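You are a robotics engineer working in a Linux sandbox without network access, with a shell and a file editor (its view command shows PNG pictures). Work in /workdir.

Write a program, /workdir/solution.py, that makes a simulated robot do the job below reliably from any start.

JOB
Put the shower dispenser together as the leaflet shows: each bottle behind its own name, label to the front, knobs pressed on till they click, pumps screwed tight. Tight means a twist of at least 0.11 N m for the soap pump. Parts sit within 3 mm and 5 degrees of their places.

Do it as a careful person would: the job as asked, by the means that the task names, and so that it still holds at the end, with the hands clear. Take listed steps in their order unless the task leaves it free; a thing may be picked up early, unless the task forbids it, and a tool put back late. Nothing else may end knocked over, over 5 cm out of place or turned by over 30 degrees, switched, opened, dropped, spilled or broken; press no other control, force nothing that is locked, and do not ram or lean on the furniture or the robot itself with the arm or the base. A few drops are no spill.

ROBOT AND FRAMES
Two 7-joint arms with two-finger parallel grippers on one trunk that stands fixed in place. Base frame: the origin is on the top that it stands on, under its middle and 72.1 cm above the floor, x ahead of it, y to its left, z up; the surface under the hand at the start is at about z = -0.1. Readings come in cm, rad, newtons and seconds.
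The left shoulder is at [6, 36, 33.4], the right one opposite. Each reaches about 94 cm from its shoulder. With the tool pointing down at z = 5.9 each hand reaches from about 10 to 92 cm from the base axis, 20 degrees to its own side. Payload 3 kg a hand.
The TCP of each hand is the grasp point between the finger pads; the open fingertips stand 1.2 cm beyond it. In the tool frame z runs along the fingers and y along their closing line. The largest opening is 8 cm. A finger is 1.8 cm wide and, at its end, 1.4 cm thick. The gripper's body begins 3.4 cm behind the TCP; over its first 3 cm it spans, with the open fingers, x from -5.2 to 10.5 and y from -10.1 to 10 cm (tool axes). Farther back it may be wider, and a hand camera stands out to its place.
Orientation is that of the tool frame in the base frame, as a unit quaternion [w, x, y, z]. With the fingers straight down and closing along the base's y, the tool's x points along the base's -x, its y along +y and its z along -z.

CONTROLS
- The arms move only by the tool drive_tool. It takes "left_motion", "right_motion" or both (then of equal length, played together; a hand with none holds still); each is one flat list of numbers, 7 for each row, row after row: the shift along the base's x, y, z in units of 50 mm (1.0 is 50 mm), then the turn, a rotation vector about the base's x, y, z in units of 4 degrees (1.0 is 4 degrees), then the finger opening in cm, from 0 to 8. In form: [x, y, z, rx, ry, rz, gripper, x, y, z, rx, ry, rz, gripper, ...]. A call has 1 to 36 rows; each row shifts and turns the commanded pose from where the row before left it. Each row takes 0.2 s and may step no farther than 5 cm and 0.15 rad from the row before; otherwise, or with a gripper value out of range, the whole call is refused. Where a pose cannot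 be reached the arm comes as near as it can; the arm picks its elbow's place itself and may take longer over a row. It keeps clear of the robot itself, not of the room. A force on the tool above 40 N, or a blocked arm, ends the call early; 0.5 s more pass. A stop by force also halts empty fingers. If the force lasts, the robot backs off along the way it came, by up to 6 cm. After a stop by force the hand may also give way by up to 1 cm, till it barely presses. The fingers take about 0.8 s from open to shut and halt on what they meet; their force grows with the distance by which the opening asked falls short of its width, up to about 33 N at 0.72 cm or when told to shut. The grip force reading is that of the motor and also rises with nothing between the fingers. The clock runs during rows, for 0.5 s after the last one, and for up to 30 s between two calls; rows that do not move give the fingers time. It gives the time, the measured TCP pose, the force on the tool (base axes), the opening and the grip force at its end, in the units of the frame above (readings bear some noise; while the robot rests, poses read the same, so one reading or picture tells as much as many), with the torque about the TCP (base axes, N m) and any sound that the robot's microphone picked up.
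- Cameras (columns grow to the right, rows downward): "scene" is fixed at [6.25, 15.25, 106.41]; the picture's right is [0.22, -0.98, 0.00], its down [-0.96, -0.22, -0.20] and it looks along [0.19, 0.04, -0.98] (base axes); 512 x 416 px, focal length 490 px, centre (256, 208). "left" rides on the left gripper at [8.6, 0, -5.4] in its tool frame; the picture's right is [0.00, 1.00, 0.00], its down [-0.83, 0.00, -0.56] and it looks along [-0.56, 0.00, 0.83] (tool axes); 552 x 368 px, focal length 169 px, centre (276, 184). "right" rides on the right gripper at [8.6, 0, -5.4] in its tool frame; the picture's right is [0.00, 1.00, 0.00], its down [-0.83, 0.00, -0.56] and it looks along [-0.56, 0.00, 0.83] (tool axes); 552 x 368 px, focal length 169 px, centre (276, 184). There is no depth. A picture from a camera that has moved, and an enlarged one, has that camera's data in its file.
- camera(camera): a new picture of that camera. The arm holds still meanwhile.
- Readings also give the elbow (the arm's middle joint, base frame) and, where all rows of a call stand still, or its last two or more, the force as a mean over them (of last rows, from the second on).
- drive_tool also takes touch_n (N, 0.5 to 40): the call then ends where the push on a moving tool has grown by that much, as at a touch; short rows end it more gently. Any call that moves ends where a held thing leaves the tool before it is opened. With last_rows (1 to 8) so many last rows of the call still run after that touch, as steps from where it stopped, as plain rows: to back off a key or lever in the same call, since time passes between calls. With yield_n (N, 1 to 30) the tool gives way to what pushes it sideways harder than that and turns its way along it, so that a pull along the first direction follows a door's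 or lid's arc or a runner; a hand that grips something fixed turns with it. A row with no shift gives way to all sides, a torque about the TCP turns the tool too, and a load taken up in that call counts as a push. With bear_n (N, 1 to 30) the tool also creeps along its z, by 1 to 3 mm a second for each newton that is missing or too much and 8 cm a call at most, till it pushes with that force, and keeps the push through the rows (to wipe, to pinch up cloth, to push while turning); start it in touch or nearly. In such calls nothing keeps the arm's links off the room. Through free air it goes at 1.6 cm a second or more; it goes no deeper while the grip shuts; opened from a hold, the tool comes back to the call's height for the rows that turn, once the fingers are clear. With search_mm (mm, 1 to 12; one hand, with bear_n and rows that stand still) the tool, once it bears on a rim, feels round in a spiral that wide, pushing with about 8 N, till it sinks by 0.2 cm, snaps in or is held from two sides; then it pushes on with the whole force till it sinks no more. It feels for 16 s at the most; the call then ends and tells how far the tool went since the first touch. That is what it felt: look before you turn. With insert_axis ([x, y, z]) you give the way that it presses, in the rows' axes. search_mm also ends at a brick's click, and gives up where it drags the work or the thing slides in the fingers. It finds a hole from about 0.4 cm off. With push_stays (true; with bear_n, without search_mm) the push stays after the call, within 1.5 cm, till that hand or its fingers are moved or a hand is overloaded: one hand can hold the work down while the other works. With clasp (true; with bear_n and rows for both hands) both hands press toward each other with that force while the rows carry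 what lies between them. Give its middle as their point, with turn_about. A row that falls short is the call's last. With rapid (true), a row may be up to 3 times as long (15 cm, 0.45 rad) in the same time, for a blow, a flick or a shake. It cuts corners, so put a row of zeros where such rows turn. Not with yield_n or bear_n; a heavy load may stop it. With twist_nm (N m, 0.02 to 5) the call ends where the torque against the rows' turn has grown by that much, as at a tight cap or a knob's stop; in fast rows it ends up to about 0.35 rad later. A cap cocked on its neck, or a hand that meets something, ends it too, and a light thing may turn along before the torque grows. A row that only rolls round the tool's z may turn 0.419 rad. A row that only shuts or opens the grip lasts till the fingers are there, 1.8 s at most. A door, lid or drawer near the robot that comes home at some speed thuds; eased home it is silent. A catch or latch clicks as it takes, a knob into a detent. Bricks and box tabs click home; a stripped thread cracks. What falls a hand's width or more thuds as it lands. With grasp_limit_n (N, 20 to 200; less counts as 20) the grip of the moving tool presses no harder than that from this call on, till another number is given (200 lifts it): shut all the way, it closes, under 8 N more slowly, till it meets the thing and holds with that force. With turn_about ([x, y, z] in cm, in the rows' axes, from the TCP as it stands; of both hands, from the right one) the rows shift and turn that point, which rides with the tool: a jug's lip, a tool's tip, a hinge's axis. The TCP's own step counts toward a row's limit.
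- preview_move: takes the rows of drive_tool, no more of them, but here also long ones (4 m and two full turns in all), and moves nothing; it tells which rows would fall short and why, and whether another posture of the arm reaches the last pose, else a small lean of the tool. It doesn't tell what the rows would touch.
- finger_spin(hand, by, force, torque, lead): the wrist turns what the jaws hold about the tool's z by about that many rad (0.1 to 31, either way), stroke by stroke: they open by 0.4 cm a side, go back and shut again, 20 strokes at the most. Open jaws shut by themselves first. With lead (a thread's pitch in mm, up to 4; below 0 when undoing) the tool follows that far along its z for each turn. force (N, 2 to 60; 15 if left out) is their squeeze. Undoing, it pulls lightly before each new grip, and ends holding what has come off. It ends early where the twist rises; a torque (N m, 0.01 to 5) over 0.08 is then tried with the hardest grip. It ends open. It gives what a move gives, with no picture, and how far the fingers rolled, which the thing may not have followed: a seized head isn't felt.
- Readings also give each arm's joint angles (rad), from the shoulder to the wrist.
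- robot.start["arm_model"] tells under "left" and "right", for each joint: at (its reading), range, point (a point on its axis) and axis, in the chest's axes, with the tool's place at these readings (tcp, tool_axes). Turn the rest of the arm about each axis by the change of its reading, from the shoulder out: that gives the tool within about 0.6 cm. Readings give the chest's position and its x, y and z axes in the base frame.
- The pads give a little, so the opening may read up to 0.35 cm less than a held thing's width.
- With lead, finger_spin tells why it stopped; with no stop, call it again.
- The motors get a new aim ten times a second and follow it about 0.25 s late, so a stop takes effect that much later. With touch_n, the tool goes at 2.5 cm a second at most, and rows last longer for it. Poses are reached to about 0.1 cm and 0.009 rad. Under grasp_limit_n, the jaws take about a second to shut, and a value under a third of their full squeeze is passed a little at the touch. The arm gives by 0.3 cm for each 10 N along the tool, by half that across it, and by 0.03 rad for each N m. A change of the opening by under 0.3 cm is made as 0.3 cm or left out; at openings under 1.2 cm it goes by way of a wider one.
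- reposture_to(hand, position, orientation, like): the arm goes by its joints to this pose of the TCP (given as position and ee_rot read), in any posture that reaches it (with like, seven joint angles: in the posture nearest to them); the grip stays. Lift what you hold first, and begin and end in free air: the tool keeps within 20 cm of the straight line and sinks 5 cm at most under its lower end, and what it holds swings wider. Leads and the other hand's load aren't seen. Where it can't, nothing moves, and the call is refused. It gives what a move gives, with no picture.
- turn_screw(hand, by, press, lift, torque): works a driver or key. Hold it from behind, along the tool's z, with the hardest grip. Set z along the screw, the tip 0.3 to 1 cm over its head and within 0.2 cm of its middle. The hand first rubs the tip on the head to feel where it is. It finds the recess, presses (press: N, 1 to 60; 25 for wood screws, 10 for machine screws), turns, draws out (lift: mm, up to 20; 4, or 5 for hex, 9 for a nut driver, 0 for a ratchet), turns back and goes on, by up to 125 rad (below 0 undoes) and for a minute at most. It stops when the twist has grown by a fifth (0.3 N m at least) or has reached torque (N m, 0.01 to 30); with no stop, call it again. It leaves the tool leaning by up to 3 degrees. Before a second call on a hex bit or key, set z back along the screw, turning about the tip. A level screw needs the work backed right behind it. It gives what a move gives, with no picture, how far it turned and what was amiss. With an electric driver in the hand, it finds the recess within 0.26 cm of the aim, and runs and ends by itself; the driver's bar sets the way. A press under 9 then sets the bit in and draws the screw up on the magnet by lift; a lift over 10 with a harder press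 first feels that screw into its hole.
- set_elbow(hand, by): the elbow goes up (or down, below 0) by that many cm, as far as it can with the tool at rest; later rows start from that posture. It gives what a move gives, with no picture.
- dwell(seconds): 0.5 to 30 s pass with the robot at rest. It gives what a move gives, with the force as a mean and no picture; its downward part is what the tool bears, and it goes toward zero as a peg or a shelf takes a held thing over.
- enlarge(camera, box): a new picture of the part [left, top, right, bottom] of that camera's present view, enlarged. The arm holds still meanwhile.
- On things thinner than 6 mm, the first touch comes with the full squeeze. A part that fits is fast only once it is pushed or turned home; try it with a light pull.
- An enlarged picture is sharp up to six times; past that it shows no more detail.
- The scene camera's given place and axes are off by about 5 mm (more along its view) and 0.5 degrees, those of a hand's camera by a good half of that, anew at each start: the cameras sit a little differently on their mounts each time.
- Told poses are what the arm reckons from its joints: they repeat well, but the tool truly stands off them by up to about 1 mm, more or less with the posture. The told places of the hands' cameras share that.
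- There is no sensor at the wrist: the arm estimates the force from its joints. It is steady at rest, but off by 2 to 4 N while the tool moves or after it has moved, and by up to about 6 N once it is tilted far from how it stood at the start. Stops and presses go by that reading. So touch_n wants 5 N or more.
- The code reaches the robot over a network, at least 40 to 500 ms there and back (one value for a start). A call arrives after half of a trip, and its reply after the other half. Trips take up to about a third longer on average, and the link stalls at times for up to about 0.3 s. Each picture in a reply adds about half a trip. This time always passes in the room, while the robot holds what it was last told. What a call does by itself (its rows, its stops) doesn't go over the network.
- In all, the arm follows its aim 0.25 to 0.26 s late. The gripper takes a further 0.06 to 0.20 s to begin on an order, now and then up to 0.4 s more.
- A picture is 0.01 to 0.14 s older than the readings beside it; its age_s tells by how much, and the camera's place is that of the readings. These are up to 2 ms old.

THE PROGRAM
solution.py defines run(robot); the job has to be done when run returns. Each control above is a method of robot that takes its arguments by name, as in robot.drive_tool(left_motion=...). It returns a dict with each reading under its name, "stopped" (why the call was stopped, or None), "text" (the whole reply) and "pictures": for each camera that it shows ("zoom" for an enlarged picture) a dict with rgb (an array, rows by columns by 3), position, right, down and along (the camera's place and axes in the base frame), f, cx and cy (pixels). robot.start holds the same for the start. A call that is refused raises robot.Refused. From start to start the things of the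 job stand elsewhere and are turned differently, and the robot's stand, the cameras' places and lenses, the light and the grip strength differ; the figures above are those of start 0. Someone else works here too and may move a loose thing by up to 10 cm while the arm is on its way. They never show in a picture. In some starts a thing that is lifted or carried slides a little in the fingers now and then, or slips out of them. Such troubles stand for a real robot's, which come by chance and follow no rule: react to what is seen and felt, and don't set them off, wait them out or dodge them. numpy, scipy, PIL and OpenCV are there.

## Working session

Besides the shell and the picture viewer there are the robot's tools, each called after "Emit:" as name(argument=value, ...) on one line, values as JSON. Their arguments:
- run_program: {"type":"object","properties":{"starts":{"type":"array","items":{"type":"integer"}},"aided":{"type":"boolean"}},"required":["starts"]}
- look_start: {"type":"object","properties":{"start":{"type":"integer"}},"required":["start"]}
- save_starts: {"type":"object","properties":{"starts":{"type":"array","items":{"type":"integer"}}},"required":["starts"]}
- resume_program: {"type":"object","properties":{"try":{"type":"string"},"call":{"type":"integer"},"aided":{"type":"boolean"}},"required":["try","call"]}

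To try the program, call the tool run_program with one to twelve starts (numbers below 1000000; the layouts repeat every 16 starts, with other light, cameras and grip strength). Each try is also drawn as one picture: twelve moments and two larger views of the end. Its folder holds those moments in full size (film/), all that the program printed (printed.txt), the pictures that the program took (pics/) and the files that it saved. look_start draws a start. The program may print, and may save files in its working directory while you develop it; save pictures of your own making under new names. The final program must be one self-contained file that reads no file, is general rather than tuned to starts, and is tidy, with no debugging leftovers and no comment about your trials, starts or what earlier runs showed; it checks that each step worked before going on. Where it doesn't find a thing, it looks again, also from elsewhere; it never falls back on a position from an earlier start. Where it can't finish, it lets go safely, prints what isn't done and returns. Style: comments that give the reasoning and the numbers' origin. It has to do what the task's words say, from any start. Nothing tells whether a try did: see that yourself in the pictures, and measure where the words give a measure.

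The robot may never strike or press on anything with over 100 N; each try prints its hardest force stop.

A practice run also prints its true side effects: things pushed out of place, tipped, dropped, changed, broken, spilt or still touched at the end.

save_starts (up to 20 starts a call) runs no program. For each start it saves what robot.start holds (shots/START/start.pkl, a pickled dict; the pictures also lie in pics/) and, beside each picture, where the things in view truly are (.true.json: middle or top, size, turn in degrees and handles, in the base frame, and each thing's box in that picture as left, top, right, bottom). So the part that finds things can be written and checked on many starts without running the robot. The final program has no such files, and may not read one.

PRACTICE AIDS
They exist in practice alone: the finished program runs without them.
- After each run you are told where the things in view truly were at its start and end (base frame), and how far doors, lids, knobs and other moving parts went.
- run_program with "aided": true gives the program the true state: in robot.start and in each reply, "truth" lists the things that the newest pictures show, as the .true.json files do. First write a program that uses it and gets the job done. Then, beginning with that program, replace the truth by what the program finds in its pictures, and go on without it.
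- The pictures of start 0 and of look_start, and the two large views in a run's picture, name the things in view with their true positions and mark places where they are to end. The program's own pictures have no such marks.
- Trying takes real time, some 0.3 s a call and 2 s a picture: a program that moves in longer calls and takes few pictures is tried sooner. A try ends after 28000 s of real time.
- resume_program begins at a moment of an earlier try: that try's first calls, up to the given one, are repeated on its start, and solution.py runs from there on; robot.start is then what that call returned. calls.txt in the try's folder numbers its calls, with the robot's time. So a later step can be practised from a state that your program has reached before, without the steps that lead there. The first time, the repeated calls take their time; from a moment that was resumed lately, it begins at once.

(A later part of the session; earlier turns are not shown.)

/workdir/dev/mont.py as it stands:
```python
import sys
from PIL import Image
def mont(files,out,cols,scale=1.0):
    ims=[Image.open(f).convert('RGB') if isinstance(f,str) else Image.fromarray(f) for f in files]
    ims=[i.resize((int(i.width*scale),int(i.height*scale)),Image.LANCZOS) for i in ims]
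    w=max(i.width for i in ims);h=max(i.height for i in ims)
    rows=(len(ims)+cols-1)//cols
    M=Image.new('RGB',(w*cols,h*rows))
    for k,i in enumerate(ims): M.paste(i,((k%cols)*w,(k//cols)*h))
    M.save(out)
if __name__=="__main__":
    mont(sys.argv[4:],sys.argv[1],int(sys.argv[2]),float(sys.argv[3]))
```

View /workdir/tmp/a.png

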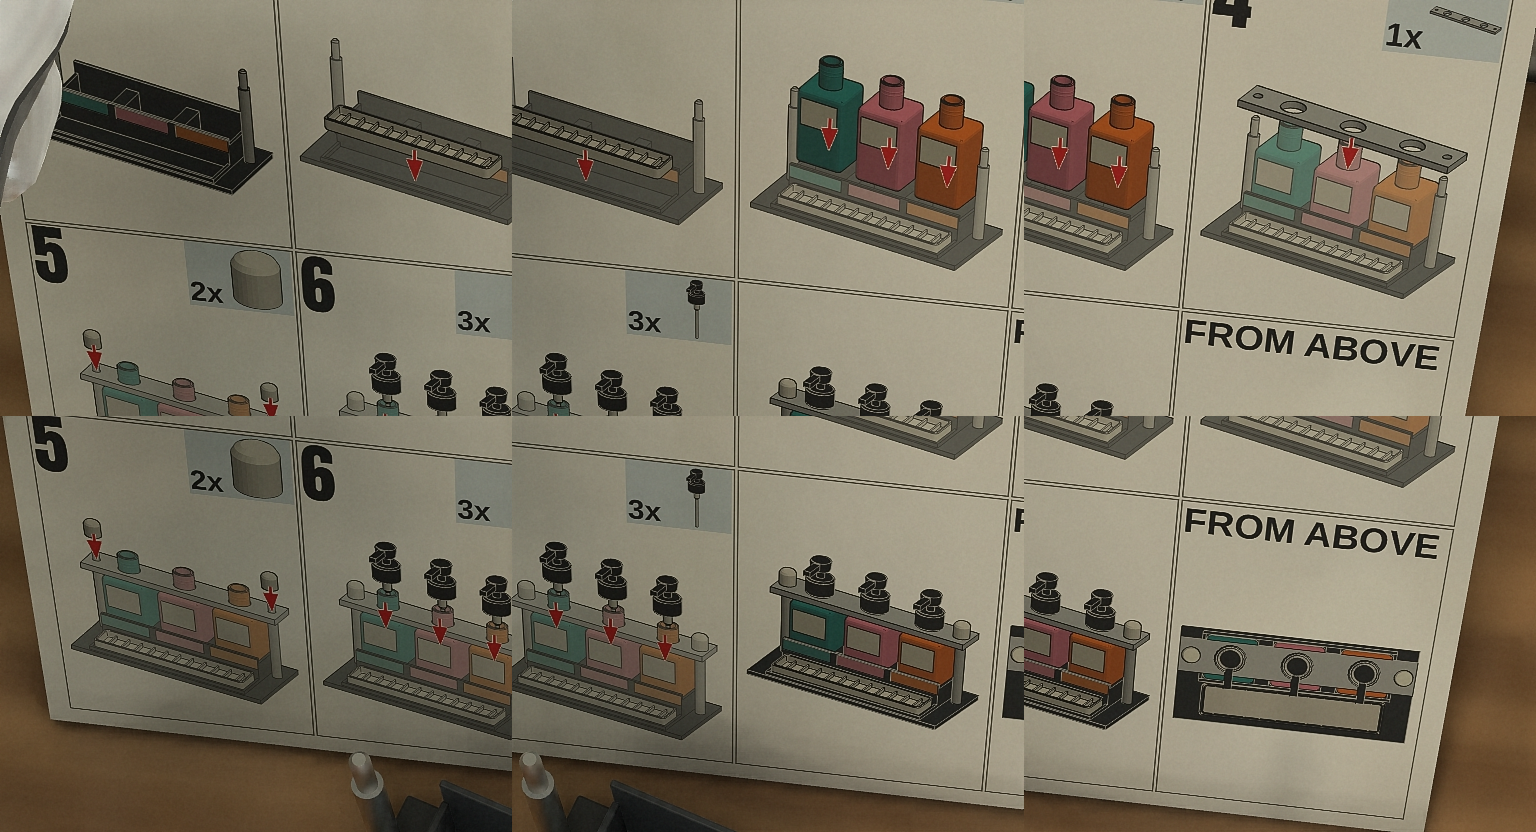

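View /workdir/tmp/b.png

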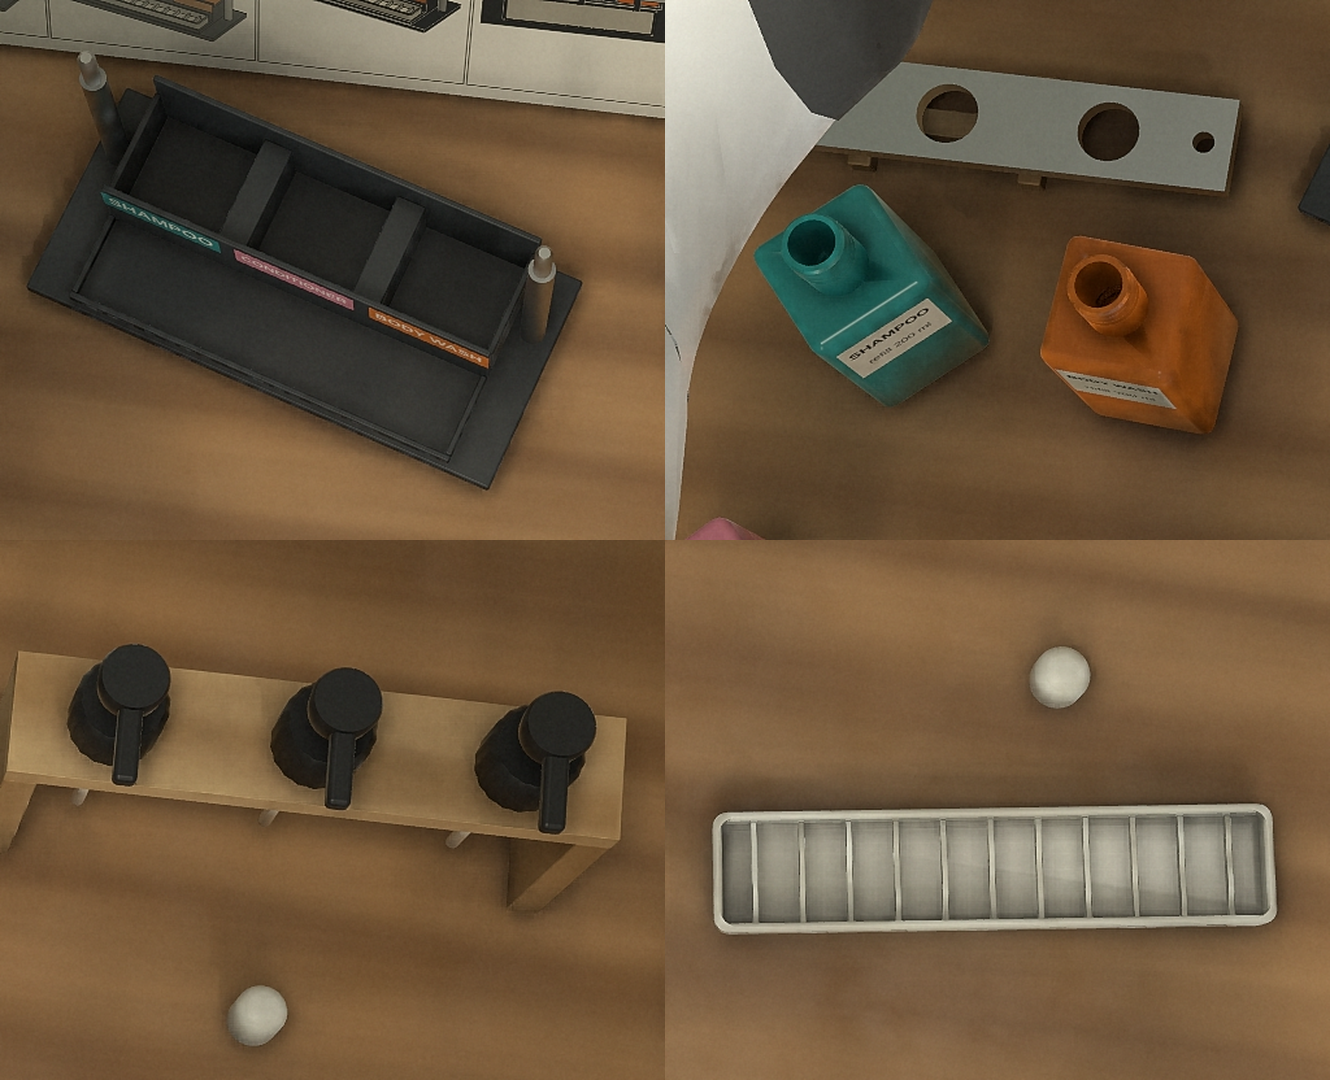

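View /workdir/tmp/c.png

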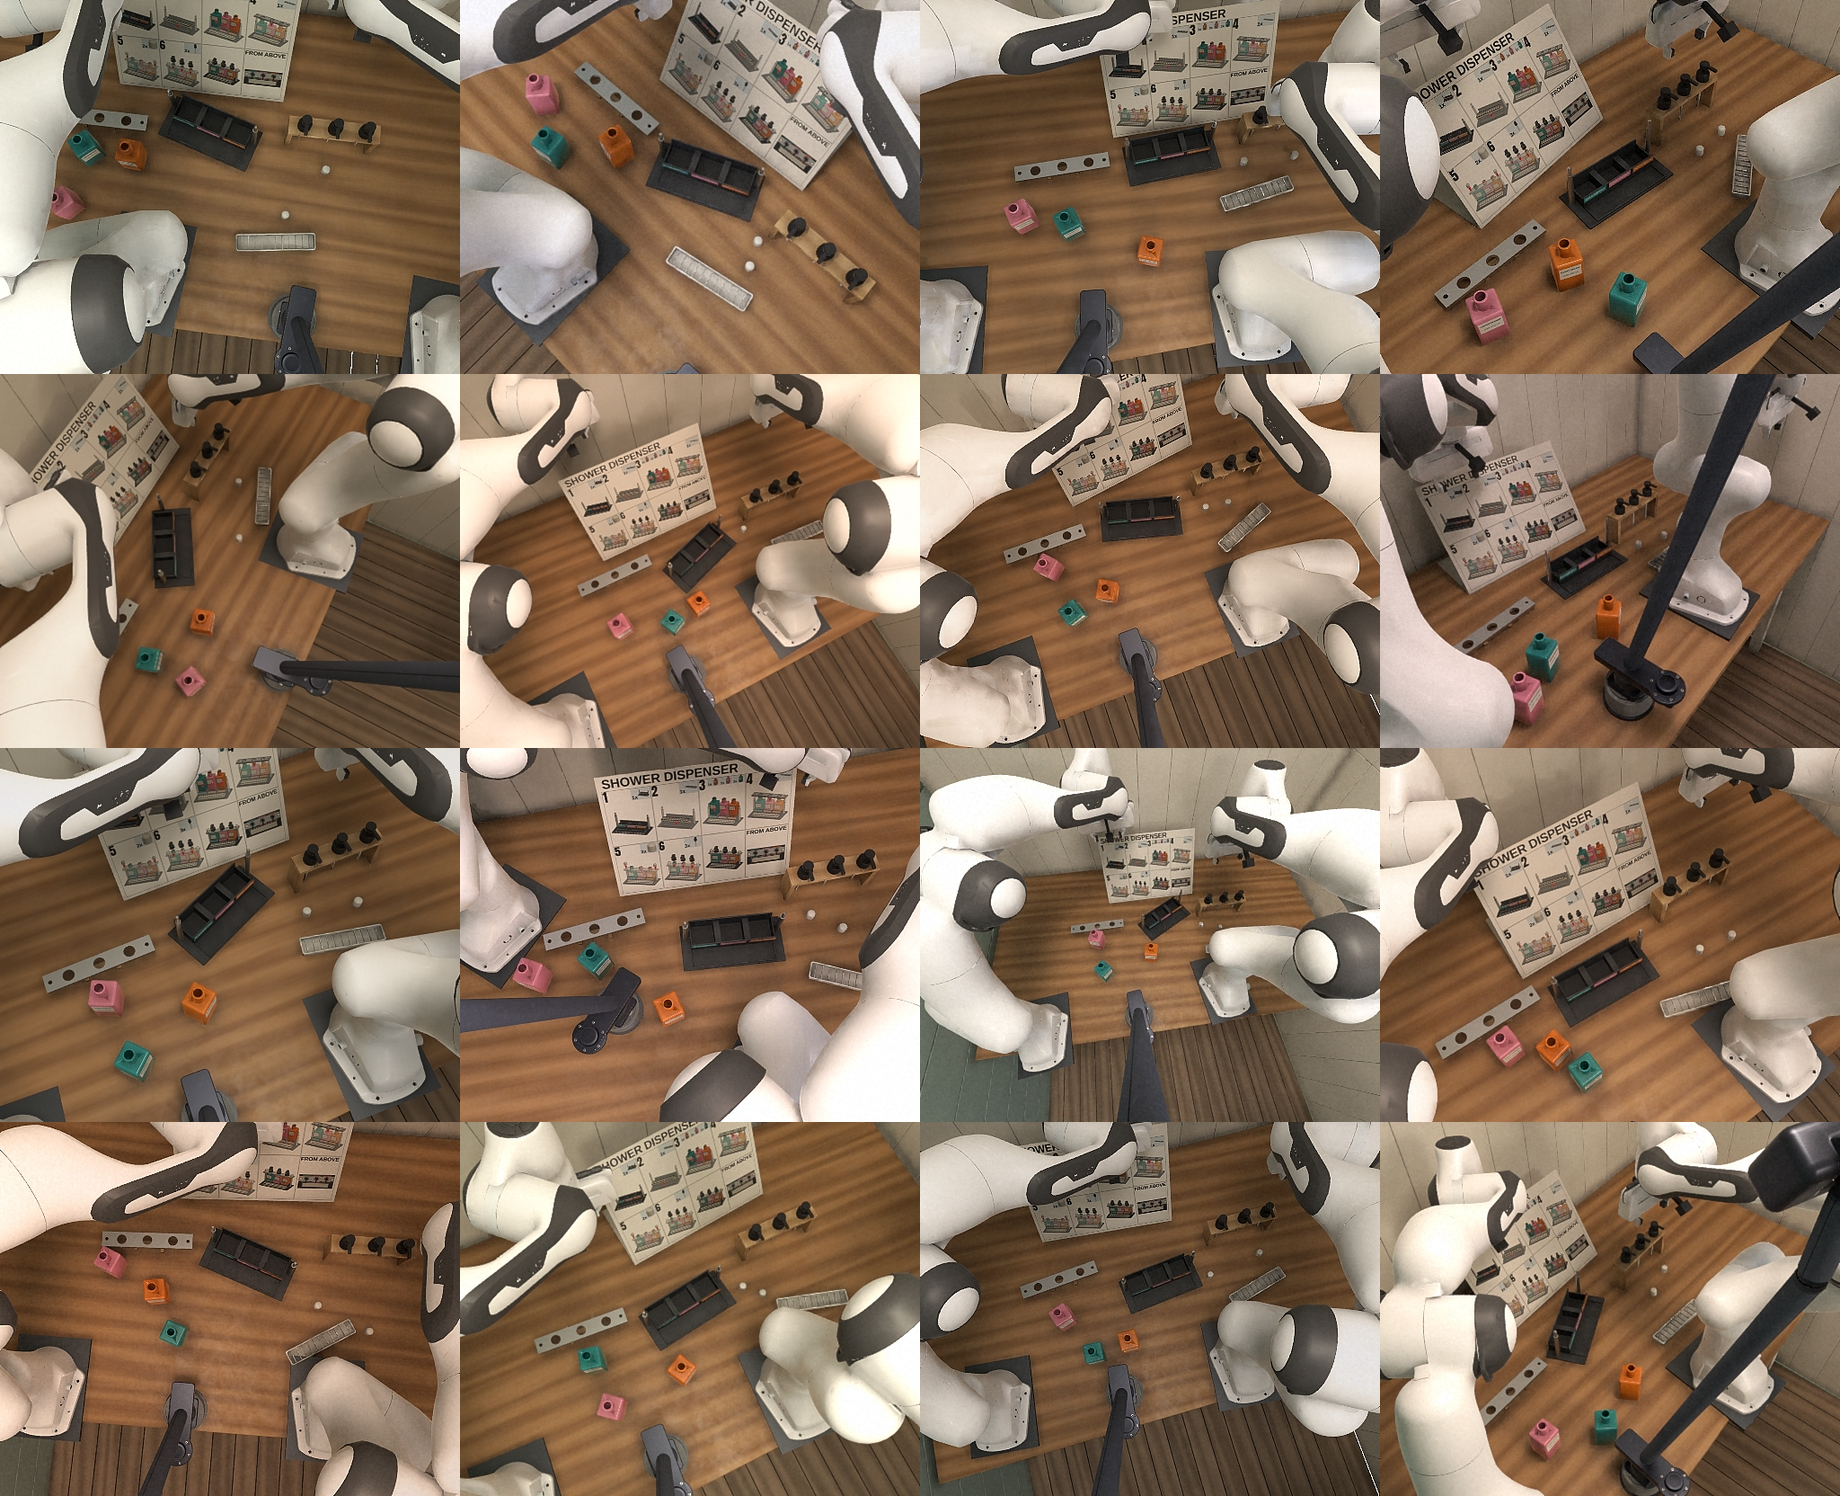

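```bash
cd /workdir; cat > dev/tab.py <<'E'
import json,pickle,numpy as np
for s in range(16):
    st=pickle.load(open(f'shots/{s}/start.pkl','rb'))
    T={}
    for c in ('scene','left','right'):
        for t in json.load(open(f'shots/{s}/pics/000_{c}.true.json'))['things']:
            T[(t['name'],tuple(t['centre']))]=t
    p=st['pictures']['scene']
    print('==',s,'L',st['left_position'],st['left_ee_rot'],'R',st['right_position'],'cam',p['position'],round(p['f']),st['pictures']['left']['f'],st['pictures']['right']['f'], p['rgb'].shape, st['pictures']['left']['rgb'].shape)
    print('   ','; '.join(f"{k[0].split()[0][:5]}{k[0].split()[-1][:2]} {k[1][0]},{k[1][1]} {t['yaw']:.0f}" for k,t in sorted(T.items())))
    print('   sizes',sorted({(k[0][:6],tuple(t['size']),tuple(t['foot_top_z'])) for k,t in T.items()}) if s<3 else hash(tuple(sorted({(k[0][:6],tuple(t['size']),tuple(t['foot_top_z'])) for k,t in T.items()}))))
print(st.keys())
E
python3 dev/tab.py
```

```text
== 0 L [41.6, 51.63, 37.5] [-0.001, 0.0, 1.0, 0.0] R [56.62, 3.22, 35.75] cam [  6.25  15.25 106.41] 490 169.0 169.0 (416, 512, 3) (368, 552, 3)
    bodybo 28.8,44.9 -89; condibo 14.3,57.1 -129; dispeca 39.4,28.3 -102; dripdi 16.3,7.1 -77; leaflle 59.0,33.9 -85; lockkn 23.1,6.1 -102; lockkn 36.1,-1.5 -98; lockiba 37.1,56.2 -84; shampbo 28.1,55.7 -43; soappu 41.9,6.4 -84; soappu 42.6,-0.5 -84; soappu 43.3,-7.5 -84
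   sizes [('body w', (5.2, 5.2, 11.9), (-0.1, 11.8)), ('condit', (5.2, 5.2, 11.9), (-0.1, 11.8)), ('dispen', (24.0, 11.1, 12.0), (-0.1, 11.9)), ('drip d', (18.8, 4.0, 1.5), (-0.1, 1.4)), ('leafle', (42.0, 19.3, 26.5), (-0.1, 26.4)), ('lock k', (1.9, 1.9, 2.0), (-0.1, 1.9)), ('lockin', (24.0, 4.0, 0.8), (0.8, 1.6)), ('shampo', (5.2, 5.2, 11.9), (-0.1, 11.8)), ('soap p', (3.2, 5.2, 13.3), (0.5, 13.8))]
== 1 L [41.17, 47.02, 37.93] [0.0, 0.0, 1.0, 0.0] R [55.34, 8.61, 36.12] cam [  8.29   2.45 102.44] 554 169.0 169.0 (416, 512, 3) (368, 552, 3)
    bodybo 29.6,42.9 -104; condibo 27.5,64.0 -132; dispeca 37.7,24.5 -68; dripdi 22.1,9.9 -81; leaflle 59.4,28.4 -89; lockkn 29.6,5.3 -114; lockkn 34.8,7.3 -99; lockiba 38.9,53.1 -91; shampbo 20.1,53.1 -82; soappu 38.1,-10.9 -91; soappu 38.2,-3.9 -91; soappu 38.3,3.1 -91
   sizes [('body w', (5.2, 5.2, 11.9), (-0.5, 11.4)), ('condit', (5.2, 5.2, 11.9), (-0.5, 11.4)), ('dispen', (24.0, 11.1, 12.0), (-0.5, 11.5)), ('drip d', (18.8, 4.0, 1.5), (-0.5, 1.0)), ('leafle', (42.0, 19.3, 26.5), (-0.5, 26.1)), ('lock k', (1.9, 1.9, 2.0), (-0.5, 1.5)), ('lockin', (24.0, 4.0, 0.8), (0.4, 1.2)), ('shampo', (5.2, 5.2, 11.9), (-0.5, 11.4)), ('soap p', (3.2, 5.2, 13.3), (0.1, 13.4))]
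== 2 L [55.18, -9.54, 29.77] [0.0, 0.0, 1.0, 0.0] R [34.73, -44.53, 31.34] cam [ -2.   -11.24 102.36] 479 169.0 169.0 (416, 512, 3) (368, 552, 3)
    bodybo 15.9,-12.8 -105; condibo 26.1,17.1 -66; dispeca 40.7,-19.9 -82; dripdi 29.3,-40.5 -75; leaflle 59.2,-25.0 -84; lockkn 38.3,-38.4 -95; lockkn 39.3,-51.8 -117; lockiba 39.6,8.2 -84; shampbo 23.4,5.8 -66; soappu 44.9,-41.6 -84; soappu 45.7,-48.5 -84; soappu 46.4,-55.5 -84
   sizes [('body w', (5.2, 5.2, 11.9), (-0.3, 11.6)), ('condit', (5.2, 5.2, 11.9), (-0.3, 11.6)), ('dispen', (24.0, 11.1, 12.0), (-0.3, 11.7)), ('drip d', (18.8, 4.0, 1.5), (-0.3, 1.2)), ('leafle', (42.0, 19.3, 26.5), (-0.3, 26.2)), ('lock k', (1.9, 1.9, 2.0), (-0.3, 1.7)), ('lockin', (24.0, 4.0, 0.8), (0.6, 1.4)), ('shampo', (5.2, 5.2, 11.9), (-0.3, 11.6)), ('soap p', (3.2, 5.2, 13.3), (0.3, 13.6))]
== 3 L [57.32, -0.21, 37.44] [-0.001, -0.001, 1.0, 0.0] R [39.82, -44.03, 28.08] cam [-13.29  26.32  86.38] 567 169.0 169.0 (416, 512, 3) (368, 552, 3)
    bodybo 29.0,-2.5 -113; condibo 30.5,14.1 -106; dispeca 39.1,-25.3 -94; dripdi 23.6,-50.3 -57; leaflle 63.2,-15.7 -80; lockkn 33.4,-46.6 -102; lockkn 34.2,-55.7 -62; lockiba 41.3,6.2 -87; shampbo 16.3,-5.7 -70; soappu 42.8,-44.5 -89; soappu 42.9,-51.5 -89; soappu 43.1,-58.4 -89
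   sizes -8800155355501082044
== 4 L [48.45, -2.17, 37.36] [0.0, 0.0, 1.0, 0.0] R [40.8, -47.83, 28.77] cam [  9.53  10.46 104.21] 433 169.0 169.0 (416, 512, 3) (368, 552, 3)
    bodybo 22.7,-3.3 -79; condibo 19.7,11.1 -118; dispeca 39.7,-20.9 -63; dripdi 21.3,-45.5 -73; leaflle 63.5,-32.3 -95; lockkn 23.1,-30.2 -125; lockkn 29.9,-47.1 -107; lockiba 44.3,10.0 -96; shampbo 31.1,10.2 -77; soappu 38.2,-54.5 -95; soappu 38.8,-47.5 -95; soappu 39.5,-40.5 -95
   sizes 1654729241796917331
== 5 L [65.27, -0.92, 31.51] [0.0, -0.002, 1.0, 0.0] R [43.64, -53.17, 33.18] cam [ -1.09  -0.47 103.54] 370 169.0 169.0 (416, 512, 3) (368, 552, 3)
    bodybo 15.5,-12.6 -84; condibo 20.9,10.4 -86; dispeca 29.7,-21.5 -74; dripdi 20.1,-53.7 -96; leaflle 52.8,-14.6 -92; lockkn 31.0,-39.0 -97; lockiba 37.3,5.4 -93; shampbo 14.5,-3.4 -66; soappu 34.0,-58.5 -93; soappu 34.3,-51.5 -93; soappu 34.7,-44.5 -93
   sizes -8606394011088523029
== 6 L [55.63, -6.58, 29.77] [0.0, -0.001, 1.0, 0.0] R [40.42, -41.93, 38.12] cam [  4.19  -4.34 107.29] 412 169.0 169.0 (416, 512, 3) (368, 552, 3)
    bodybo 19.5,1.8 -119; condibo 31.4,14.9 -136; dispeca 36.9,-14.2 -105; dripdi 24.1,-42.4 -68; leaflle 60.9,-15.6 -81; lockkn 33.2,-40.7 -122; lockkn 34.0,-33.8 -70; lockiba 39.6,14.7 -90; shampbo 17.1,12.4 -72; soappu 39.9,-42.3 -90; soappu 39.9,-35.3 -90; soappu 40.0,-49.3 -90
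   sizes 739293865128139463
== 7 L [55.66, -6.14, 28.8] [0.001, -0.001, 1.0, 0.0] R [6.83, -77.94, 30.36] cam [-24.61  36.48  72.11] 432 169.0 169.0 (416, 512, 3) (368, 552, 3)
    bodybo 13.9,-10.7 -60; condibo 14.1,15.3 -76; dispeca 33.5,-24.8 -98; dripdi 17.9,-46.3 -94; leaflle 58.3,-19.9 -97; lockkn 24.5,-52.4 -115; lockkn 28.1,-43.2 -92; lockiba 36.3,6.3 -92; shampbo 18.1,6.4 -72; soappu 34.2,-57.7 -92; soappu 34.4,-50.7 -92; soappu 34.6,-43.7 -92
   sizes 4495392721757586120
== 8 L [47.63, -9.11, 37.01] [0.0, 0.0, 1.0, 0.0] R [40.29, -43.2, 38.29] cam [ -7.77  -1.19 104.48] 572 169.0 169.0 (416, 512, 3) (368, 552, 3)
    bodybo 20.8,-5.3 -48; condibo 28.1,12.0 -112; dispeca 40.2,-17.0 -62; dripdi 25.0,-39.6 -99; leaflle 61.7,-17.3 -86; lockkn 32.4,-46.9 -60; lockkn 33.9,-34.9 -89; lockiba 37.4,12.0 -86; shampbo 14.1,10.0 -45; soappu 40.9,-37.9 -86; soappu 41.4,-44.9 -86; soappu 41.8,-51.9 -86
   sizes 1654729241796917331
== 9 L [55.56, -7.32, 27.82] [0.001, -0.001, 1.0, 0.0] R [37.14, -46.73, 34.88] cam [ -5.39 -22.23 105.08] 515 169.0 169.0 (416, 512, 3) (368, 552, 3)
    bodybo 5.6,-10.1 -34; condibo -3.8,19.7 -77; dispeca 26.9,-14.1 -53; dripdi 33.3,-41.6 -73; leaflle 44.0,5.2 -50; lockkn 42.9,-26.8 -42; lockkn 43.8,-34.7 -44; lockiba 12.8,15.5 -42; shampbo 6.1,9.6 -8; soappu 46.3,-21.3 -47; soappu 51.0,-26.5 -47; soappu 55.8,-31.6 -47
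   sizes -8746242364456950235
== 10 L [61.15, -3.6, 32.01] [-0.001, 0.001, 1.0, 0.0] R [38.87, -42.12, 33.15] cam [-9.79 -1.58 88.95] 239 169.0 169.0 (416, 512, 3) (368, 552, 3)
    bodybo 22.4,-10.3 -109; condibo 34.0,10.6 -116; dispeca 39.2,-21.3 -67; dripdi 17.7,-44.0 -101; leaflle 61.9,-19.2 -96; lockkn 28.5,-45.1 -115; lockkn 32.0,-37.0 -69; lockiba 42.4,10.1 -95; shampbo 19.3,9.8 -54; soappu 35.9,-54.3 -96; soappu 36.6,-47.3 -96; soappu 37.3,-40.4 -96
   sizes 4495392721757586120
== 11 L [62.12, -1.05, 28.46] [0.0, 0.0, 1.0, 0.0] R [44.75, -52.78, 31.88] cam [  2.71   6.18 102.22] 527 169.0 169.0 (416, 512, 3) (368, 552, 3)
    bodybo 28.0,1.5 -79; condibo 34.8,9.1 -86; dispeca 35.6,-16.7 -96; dripdi 18.8,-31.8 -110; leaflle 56.0,-23.5 -93; lockkn 26.5,-48.6 -60; lockkn 28.3,-39.8 -87; lockiba 43.1,9.4 -93; shampbo 20.5,-1.0 -90; soappu 40.1,-54.6 -93; soappu 40.4,-47.6 -93; soappu 40.8,-40.6 -93
   sizes -8606394011088523029
== 12 L [55.02, -6.57, 33.07] [0.0, 0.0, 1.0, 0.0] R [36.98, -53.6, 29.63] cam [ 13.39 -10.58 109.55] 465 169.0 169.0 (416, 512, 3) (368, 552, 3)
    bodybo 29.0,9.6 -81; condibo 35.6,21.9 -112; dispeca 38.9,-13.1 -110; dripdi 19.8,-33.3 -58; leaflle 66.3,-13.4 -87; lockkn 23.5,-45.7 -107; lockkn 29.3,-32.0 -92; lockiba 43.1,14.1 -87; shampbo 18.7,4.0 -109; soappu 42.8,-43.4 -90; soappu 42.8,-36.4 -90; soappu 42.9,-50.4 -90
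   sizes -3701856114452382722
== 13 L [48.47, -1.65, 34.28] [0.001, 0.0, 1.0, 0.001] R [19.3, -75.82, 33.77] cam [  2.81  -8.35 109.97] 482 169.0 169.0 (416, 512, 3) (368, 552, 3)
    bodybo 17.2,-11.4 -60; condibo 15.4,7.2 -127; dispeca 32.2,-19.0 -80; dripdi 21.5,-50.3 -104; leaflle 62.1,-29.9 -81; lockkn 28.6,-39.1 -105; lockkn 32.3,-35.0 -100; lockiba 37.3,8.7 -92; shampbo 27.9,7.9 -99; soappu 40.5,-41.4 -87; soappu 40.9,-48.4 -87; soappu 41.3,-55.4 -87
   sizes -3701856114452382722
== 14 L [56.28, -7.96, 27.41] [0.0, -0.001, 1.0, 0.0] R [41.39, -51.13, 33.33] cam [  0.13  -7.13 106.64] 396 169.0 169.0 (416, 512, 3) (368, 552, 3)
    bodybo 13.9,-4.0 -85; condibo 24.3,13.7 -66; dispeca 30.4,-16.5 -78; dripdi 24.1,-45.7 -69; leaflle 60.3,-3.1 -90; lockkn 30.3,-32.2 -77; lockkn 34.7,-49.1 -88; lockiba 37.1,14.1 -80; shampbo 12.2,6.1 -87; soappu 41.5,-36.6 -85; soappu 42.2,-43.6 -85; soappu 42.8,-50.6 -85
   sizes 4495392721757586120
== 15 L [58.02, -3.78, 31.87] [0.0, 0.0, 1.0, 0.0] R [34.83, -38.21, 35.41] cam [-25.44  36.71 118.59] 572 169.0 169.0 (416, 512, 3) (368, 552, 3)
    bodybo 17.6,-14.1 -54; condibo 21.4,11.2 -82; dispeca 42.8,-18.6 -58; dripdi 23.1,-40.3 -88; leaflle 66.3,-21.1 -83; lockkn 35.7,-43.6 -74; lockkn 39.5,-53.0 -96; lockiba 39.0,8.3 -84; shampbo 13.4,-1.0 -42; soappu 44.4,-41.4 -84; soappu 45.2,-48.4 -84; soappu 45.9,-55.3 -84
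   sizes 4495392721757586120
dict_keys(['stopped', 'text', 't', 'left_position', 'left_ee_rot', 'left_ft_force', 'left_ft_torque', 'left_gripper_width', 'left_grasp_force', 'left_joint angles', 'left_elbow', 'right_position', 'right_ee_rot', 'right_ft_force', 'right_ft_torque', 'right_gripper_width', 'right_grasp_force', 'right_joint angles', 'right_elbow', 'chest position', 'chest axes', 'pictures', 'arm_model'])
```

```bash
cd /workdir; cat > dev/plan.py <<'E'
import json,pickle,numpy as np,cv2
ims=[]
for s in range(16):
    st=pickle.load(open(f'shots/{s}/start.pkl','rb'))
    T={}
    for c in ('scene','left','right'):
        for t in json.load(open(f'shots/{s}/pics/000_{c}.true.json'))['things']:
            T[(t['name'],tuple(t['centre']))]=t
    im=np.full((300,480,3),255,np.uint8)
    P=lambda p:(int(240-p[1]*3),int(260-p[0]*3))
    for k,t in T.items():
        a=np.radians(t['yaw']);R=np.array([[np.cos(a),-np.sin(a)],[np.sin(a),np.cos(a)]])
        q=[P(np.array(t['centre'][:2])+R@(np.array(t['size'][:2])/2*c)) for c in ([1,1],[1,-1],[-1,-1],[-1,1])]
        cv2.polylines(im,[np.array(q)],True,(0,0,0),1)
        cv2.line(im,q[1],q[2],(255,0,0),2)
    for h in ('left','right'):
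        sh=np.array(st['arm_model'][h]['point'][0])+st['chest position']
        cv2.circle(im,P(sh),27,(0,0,255),1)
        cv2.circle(im,P(st[h+'_position']),4,(0,160,0),-1)
    cv2.putText(im,str(s),(5,20),0,0.7,(0,0,0))
    ims.append(im)
    print(s,st['chest position'],st['arm_model']['left']['point'][0],st['arm_model']['right']['point'][0],[t['foot_top_z'][0] for k,t in T.items() if 'caddy' in k[0]],st['left_joint angles'],st['right_joint angles'],st['right_ee_rot'])
import sys; sys.path.insert(0,'dev')
from mont import mont
mont(ims,'tmp/a.png',4)
print(st['text'])
E
python3 dev/plan.py; python3 dev/mont.py tmp/b.png 4 0.85 $(for i in $(seq 0 15); do echo shots/$i/pics/000_left.png; done)
```

```text
0 [0.0, -0.0, 33.4] [6.0, 36.0, 0.0] [6.0, -36.0, 0.0] [-0.1] [-0.4, -0.522, -0.012, 2.475, -0.007, 1.189, -0.407] [0.592, 0.269, 0.077, 1.649, -0.021, 1.225, 0.672] [0.0, 0.0, 1.0, 0.0]
1 [0.01, -0.01, 33.39] [6.0, 36.0, 0.0] [6.0, -36.0, 0.0] [-0.5] [-0.262, -0.593, -0.037, 2.519, -0.021, 1.216, -0.284] [0.67, 0.351, 0.079, 1.52, -0.026, 1.271, 0.75] [0.0, 0.0, 1.0, 0.001]
2 [-0.01, 0.01, 33.42] [6.0, 36.0, 0.0] [6.0, -36.0, 0.0] [-0.3] [0.679, 0.401, 0.08, 1.607, -0.035, 1.133, 0.768] [0.08, -0.848, -0.349, 2.813, -0.284, 1.161, -0.042] [0.0, 0.0, 1.0, 0.0]
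3 [0.0, 0.01, 33.39] [6.0, 36.0, 0.0] [6.0, -36.0, 0.0] [-0.4] [0.597, 0.222, 0.019, 1.669, -0.002, 1.253, 0.618] [-0.264, -0.567, 0.031, 2.759, 0.021, 0.951, -0.246] [-0.001, 0.001, 1.0, 0.0]
4 [0.01, 0.0, 33.4] [6.0, 36.0, 0.0] [6.0, -36.0, 0.0] [0.0] [0.616, 0.042, 0.117, 1.908, -0.005, 1.19, 0.737] [-0.356, -0.506, 0.028, 2.697, 0.017, 0.951, -0.342] [0.0, 0.0, 1.0, 0.0]
5 [0.0, -0.01, 33.39] [6.0, 36.0, 0.0] [6.0, -36.0, 0.0] [-0.1] [0.586, 0.489, -0.038, 1.428, 0.019, 1.225, 0.55] [-0.422, -0.407, -0.005, 2.494, -0.003, 1.054, -0.428] [0.0, 0.0, 1.0, 0.0]
6 [-0.01, 0.02, 33.4] [6.0, 36.0, 0.0] [6.0, -36.0, 0.0] [-0.2] [0.646, 0.351, 0.073, 1.684, -0.028, 1.108, 0.728] [-0.15, -0.661, -0.019, 2.56, -0.012, 1.243, -0.161] [0.0, 0.0, 1.0, 0.0]
7 [0.0, 0.01, 33.42] [6.0, 36.0, 0.0] [6.0, -36.0, 0.0] [-0.8] [0.651, 0.349, 0.059, 1.712, -0.023, 1.08, 0.719] [-1.522, -0.353, -0.028, 2.522, -0.01, 0.974, -1.543] [0.001, 0.0, 1.0, 0.001]
8 [0.0, -0.02, 33.39] [6.0, 36.0, 0.0] [6.0, -36.0, 0.0] [0.0] [0.562, 0.183, 0.286, 1.742, -0.054, 1.223, 0.862] [-0.175, -0.656, -0.026, 2.553, -0.019, 1.246, -0.19] [-0.001, 0.0, 1.0, 0.0]
9 [-0.01, -0.02, 33.4] [6.0, 36.0, 0.0] [6.0, -36.0, 0.0] [-0.4] [0.679, 0.379, 0.045, 1.693, -0.021, 1.068, 0.733] [-0.319, -0.714, -0.012, 2.677, -0.009, 1.18, -0.325] [-0.001, 0.0, 1.0, 0.001]
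10 [-0.0, 0.01, 33.39] [6.0, 36.0, 0.0] [6.0, -36.0, 0.0] [-0.8] [0.648, 0.415, -0.031, 1.527, 0.014, 1.201, 0.613] [-0.19, -0.682, 0.007, 2.704, 0.005, 1.121, -0.19] [0.0, -0.001, 1.0, 0.0]
11 [0.0, -0.0, 33.4] [6.0, 36.0, 0.0] [6.0, -36.0, 0.0] [-0.1] [0.592, 0.419, -0.009, 1.613, 0.003, 1.108, 0.583] [-0.412, -0.365, 0.002, 2.492, 0.002, 1.014, -0.41] [0.0, 0.0, 1.0, 0.0]
12 [-0.01, -0.0, 33.38] [6.0, 36.0, 0.0] [6.0, -36.0, 0.0] [-0.8] [0.651, 0.311, 0.073, 1.656, -0.024, 1.175, 0.73] [-0.546, -0.56, 0.03, 2.712, 0.019, 0.988, -0.532] [0.0, 0.0, 1.0, 0.0]
13 [-0.02, -0.02, 33.4] [6.0, 36.0, 0.0] [6.0, -36.0, 0.0] [-0.8] [0.63, 0.052, 0.098, 1.976, -0.009, 1.114, 0.731] [-0.799, -0.429, -0.417, 2.461, -0.192, 1.084, -1.093] [0.0, 0.0, 1.0, 0.0]
14 [-0.01, -0.01, 33.41] [6.0, 36.0, 0.0] [6.0, -36.0, 0.0] [-0.8] [0.649, 0.415, 0.08, 1.649, -0.037, 1.079, 0.742] [-0.4, -0.504, -0.003, 2.571, -0.002, 1.072, -0.4] [0.001, 0.001, 1.0, 0.0]
15 [0.0, 0.01, 33.39] [6.0, 36.0, 0.0] [6.0, -36.0, 0.0] [-0.8] [0.658, 0.337, -0.007, 1.649, 0.002, 1.155, 0.651] [0.023, -0.878, -0.084, 2.756, -0.068, 1.264, -0.012] [0.0, -0.001, 1.0, 0.0]
t: 0.0
left_position: [58.02, -3.78, 31.87]
left_ee_rot: [0.0, 0.0, 1.0, 0.0]
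left_ft_force: [0.0, 0.0, 0.0]
left_ft_torque: [0.0, 0.0, 0.0]
left_gripper_width: 8.0
left_grasp_force: 0.1
left_joint angles: [0.658, 0.337, -0.007, 1.649, 0.002, 1.155, 0.651]
left_elbow: [20.4, 24.88, 60.49]
right_position: [34.83, -38.21, 35.41]
right_ee_rot: [0.0, -0.001, 1.0, 0.0]
right_ft_force: [0.0, 0.0, 0.0]
right_ft_torque: [0.0, 0.0, 0.0]
right_gripper_width: 8.0
right_grasp_force: 0.0
right_joint angles: [0.023, -0.878, -0.084, 2.756, -0.068, 1.264, -0.012]
right_elbow: [-13.01, -37.11, 59.9]
chest position: [0.0, 0.01, 33.39]
chest axes: [[1.0, 0.0, 0.0], [0.0, 1.0, 0.0], [0.0, 0.0, 1.0]]
```

View /workdir/tmp/a.png

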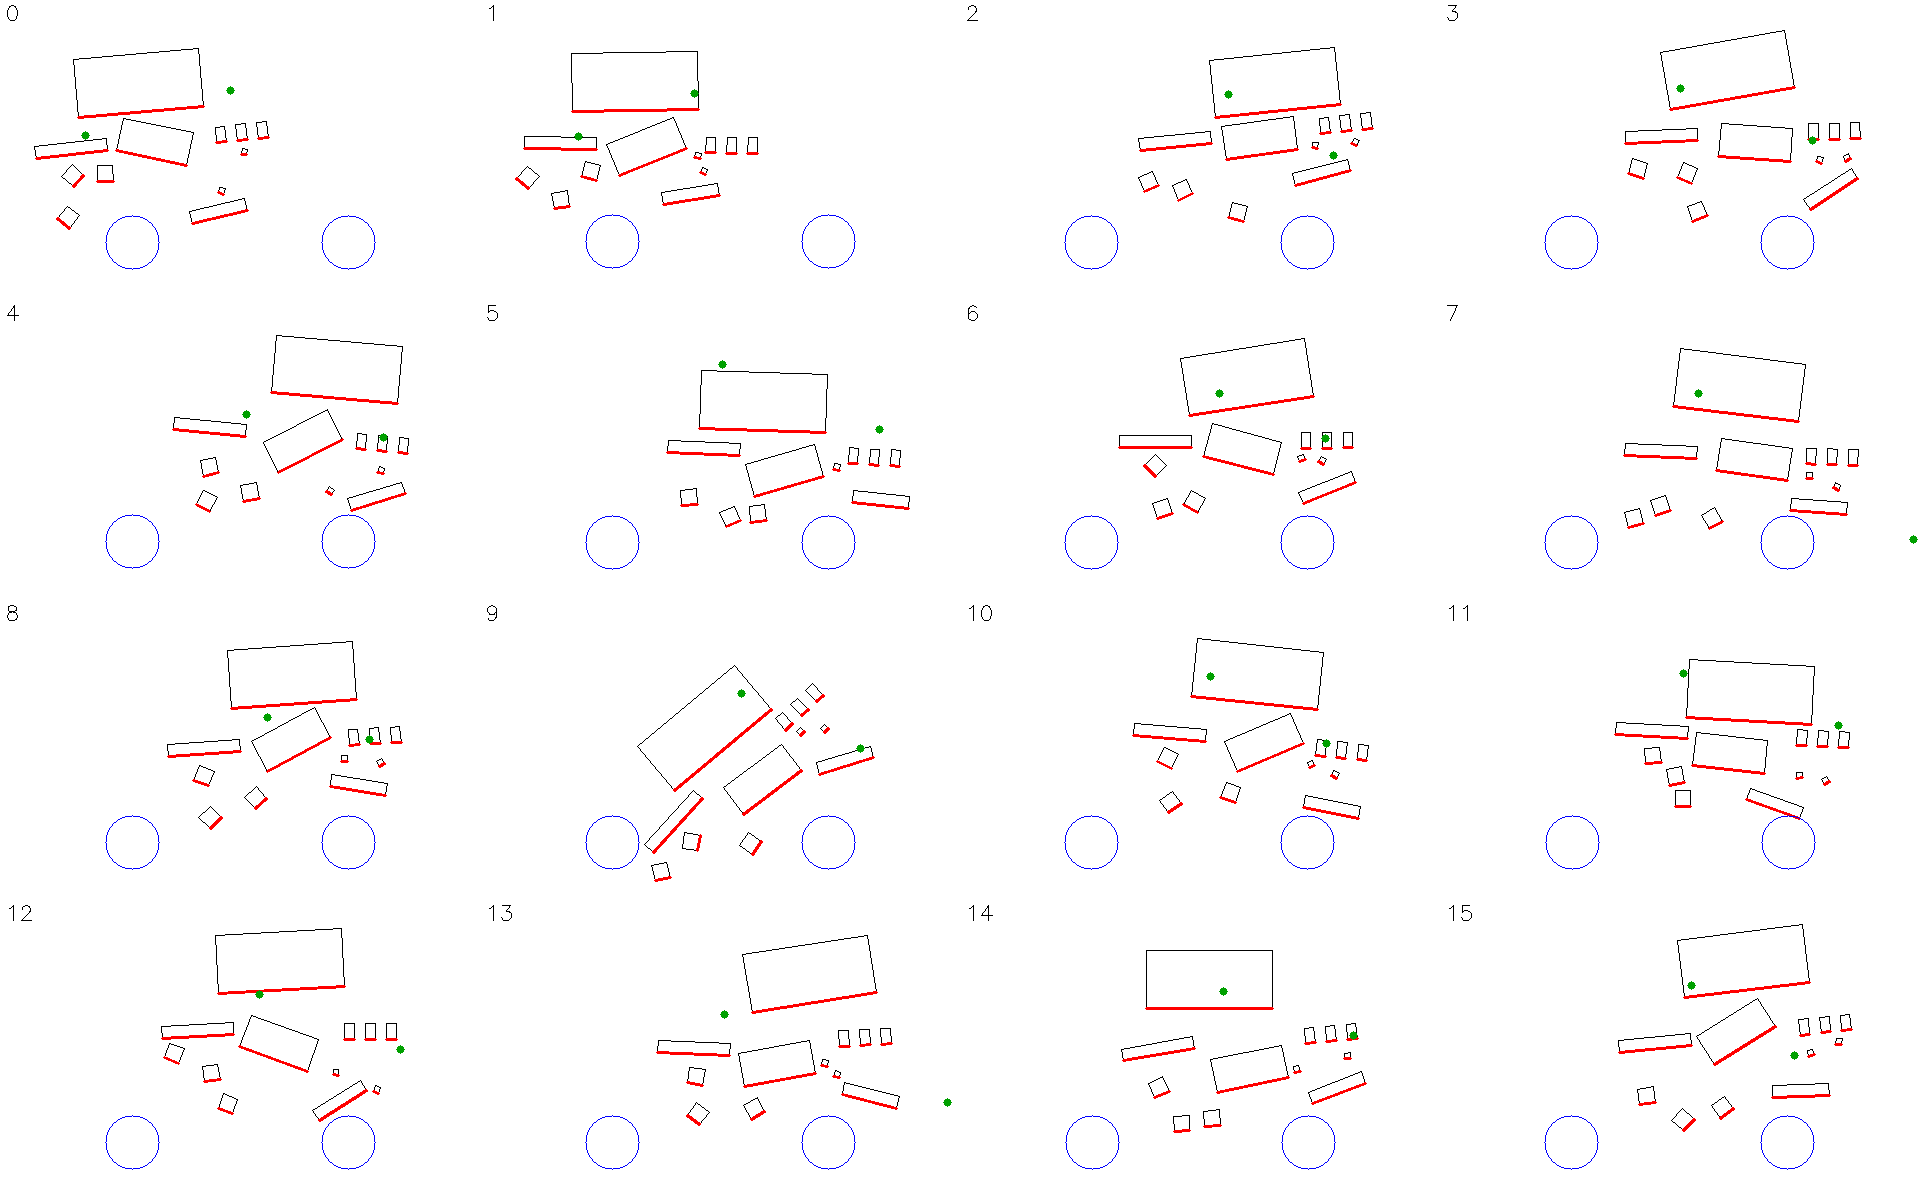

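View /workdir/tmp/b.png

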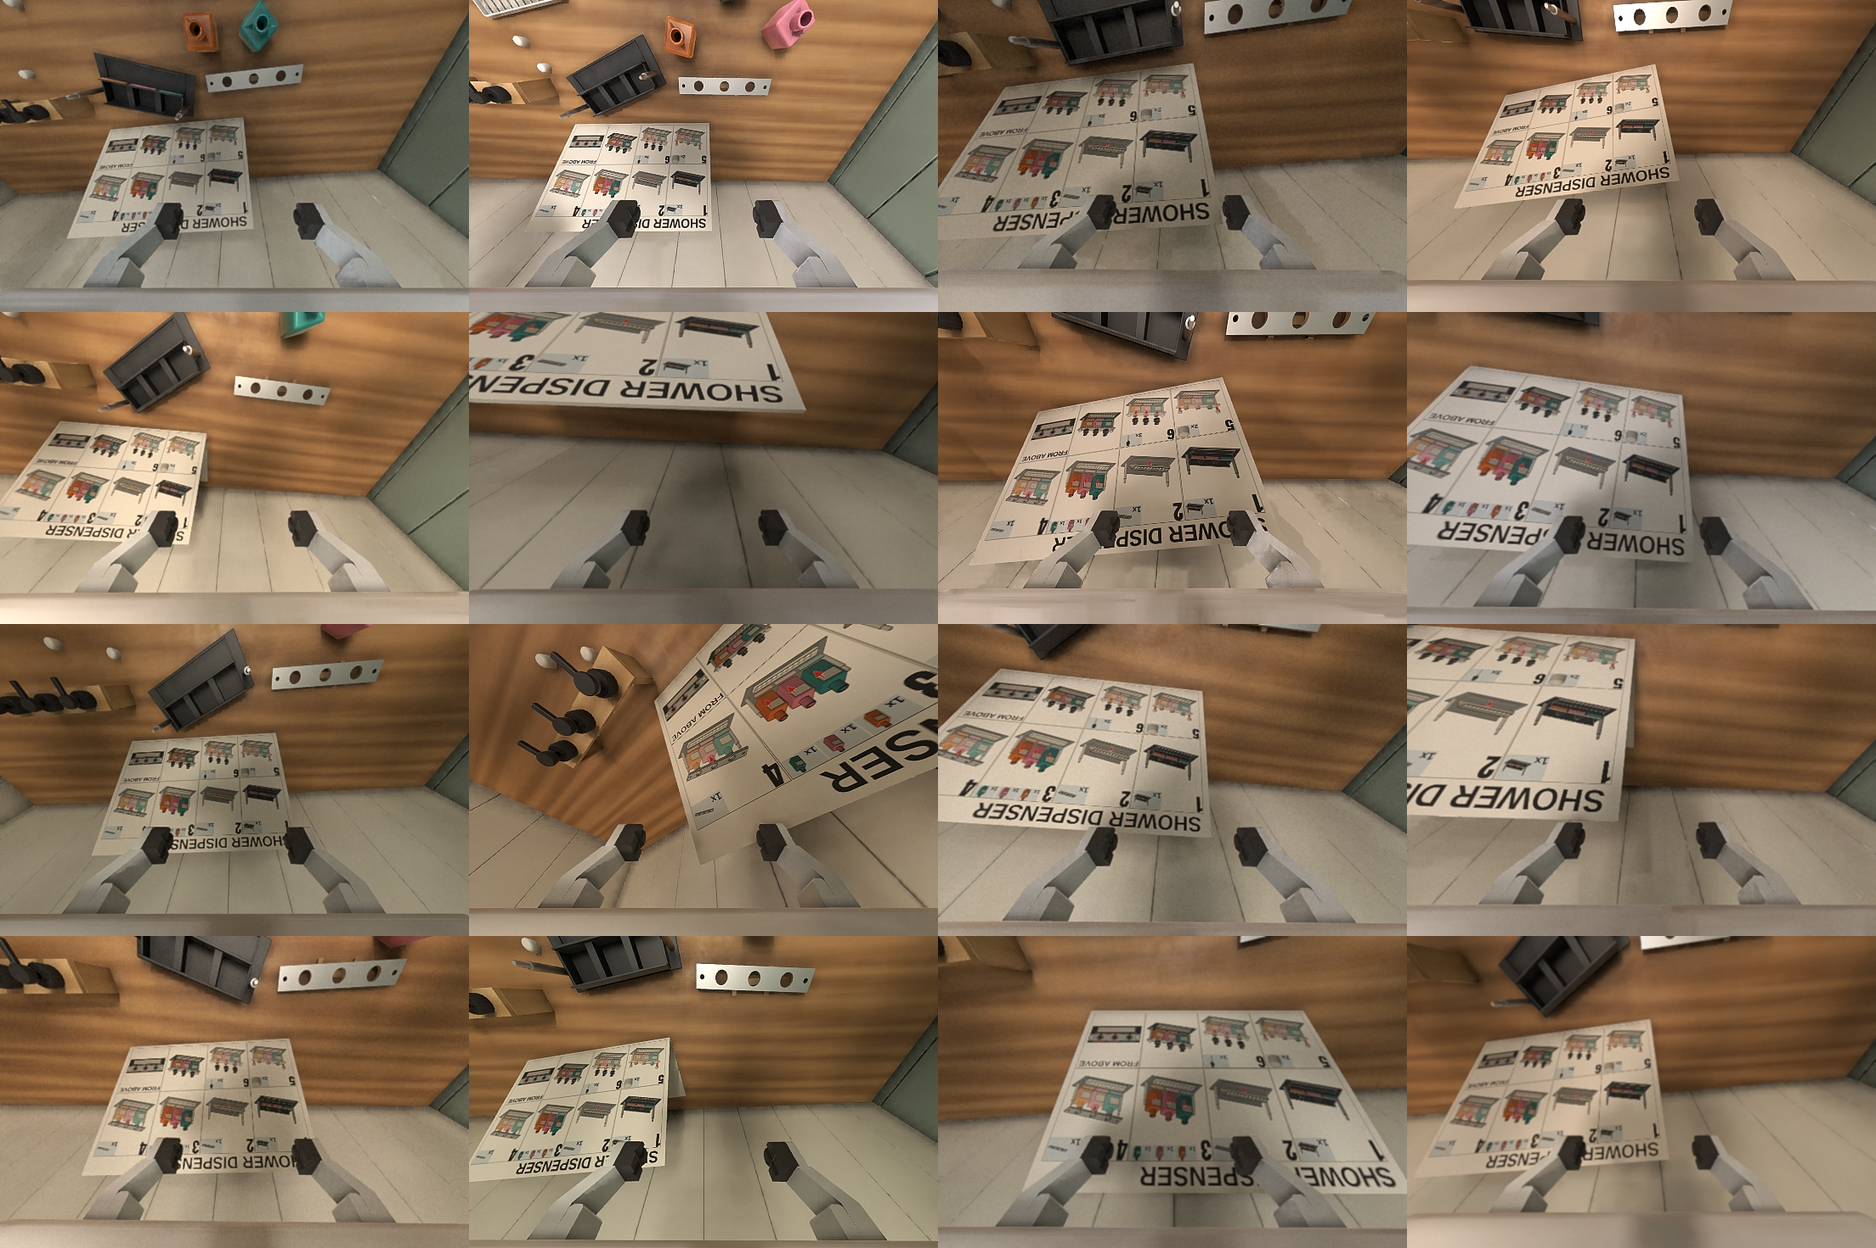

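Emit:
save_starts(starts=[16,17,18,25,27,32,41,43,57,59,73,75,100,101,102,103])

```text
shots/16: start.pkl, pics/000_scene.true.json, pics/000_right.true.json, pics/000_left.true.json
shots/17: start.pkl, pics/000_scene.true.json, pics/000_right.true.json, pics/000_left.true.json
shots/18: start.pkl, pics/000_scene.true.json, pics/000_right.true.json, pics/000_left.true.json
shots/25: start.pkl, pics/000_scene.true.json, pics/000_right.true.json, pics/000_left.true.json
shots/27: start.pkl, pics/000_scene.true.json, pics/000_right.true.json, pics/000_left.true.json
shots/32: start.pkl, pics/000_scene.true.json, pics/000_right.true.json, pics/000_left.true.json
shots/41: start.pkl, pics/000_scene.true.json, pics/000_right.true.json, pics/000_left.true.json
shots/43: start.pkl, pics/000_scene.true.json, pics/000_right.true.json, pics/000_left.true.json
shots/57: start.pkl, pics/000_scene.true.json, pics/000_right.true.json, pics/000_left.true.json
shots/59: start.pkl, pics/000_scene.true.json, pics/000_right.true.json, pics/000_left.true.json
shots/73: start.pkl, pics/000_scene.true.json, pics/000_right.true.json, pics/000_left.true.json
shots/75: start.pkl, pics/000_scene.true.json, pics/000_right.true.json, pics/000_left.true.json
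shots/100: start.pkl, pics/000_scene.true.json, pics/000_right.true.json, pics/000_left.true.json
shots/101: start.pkl, pics/000_scene.true.json, pics/000_right.true.json, pics/000_left.true.json
shots/102: start.pkl, pics/000_scene.true.json, pics/000_right.true.json, pics/000_left.true.json
shots/103: start.pkl, pics/000_scene.true.json, pics/000_right.true.json, pics/000_left.true.json
```

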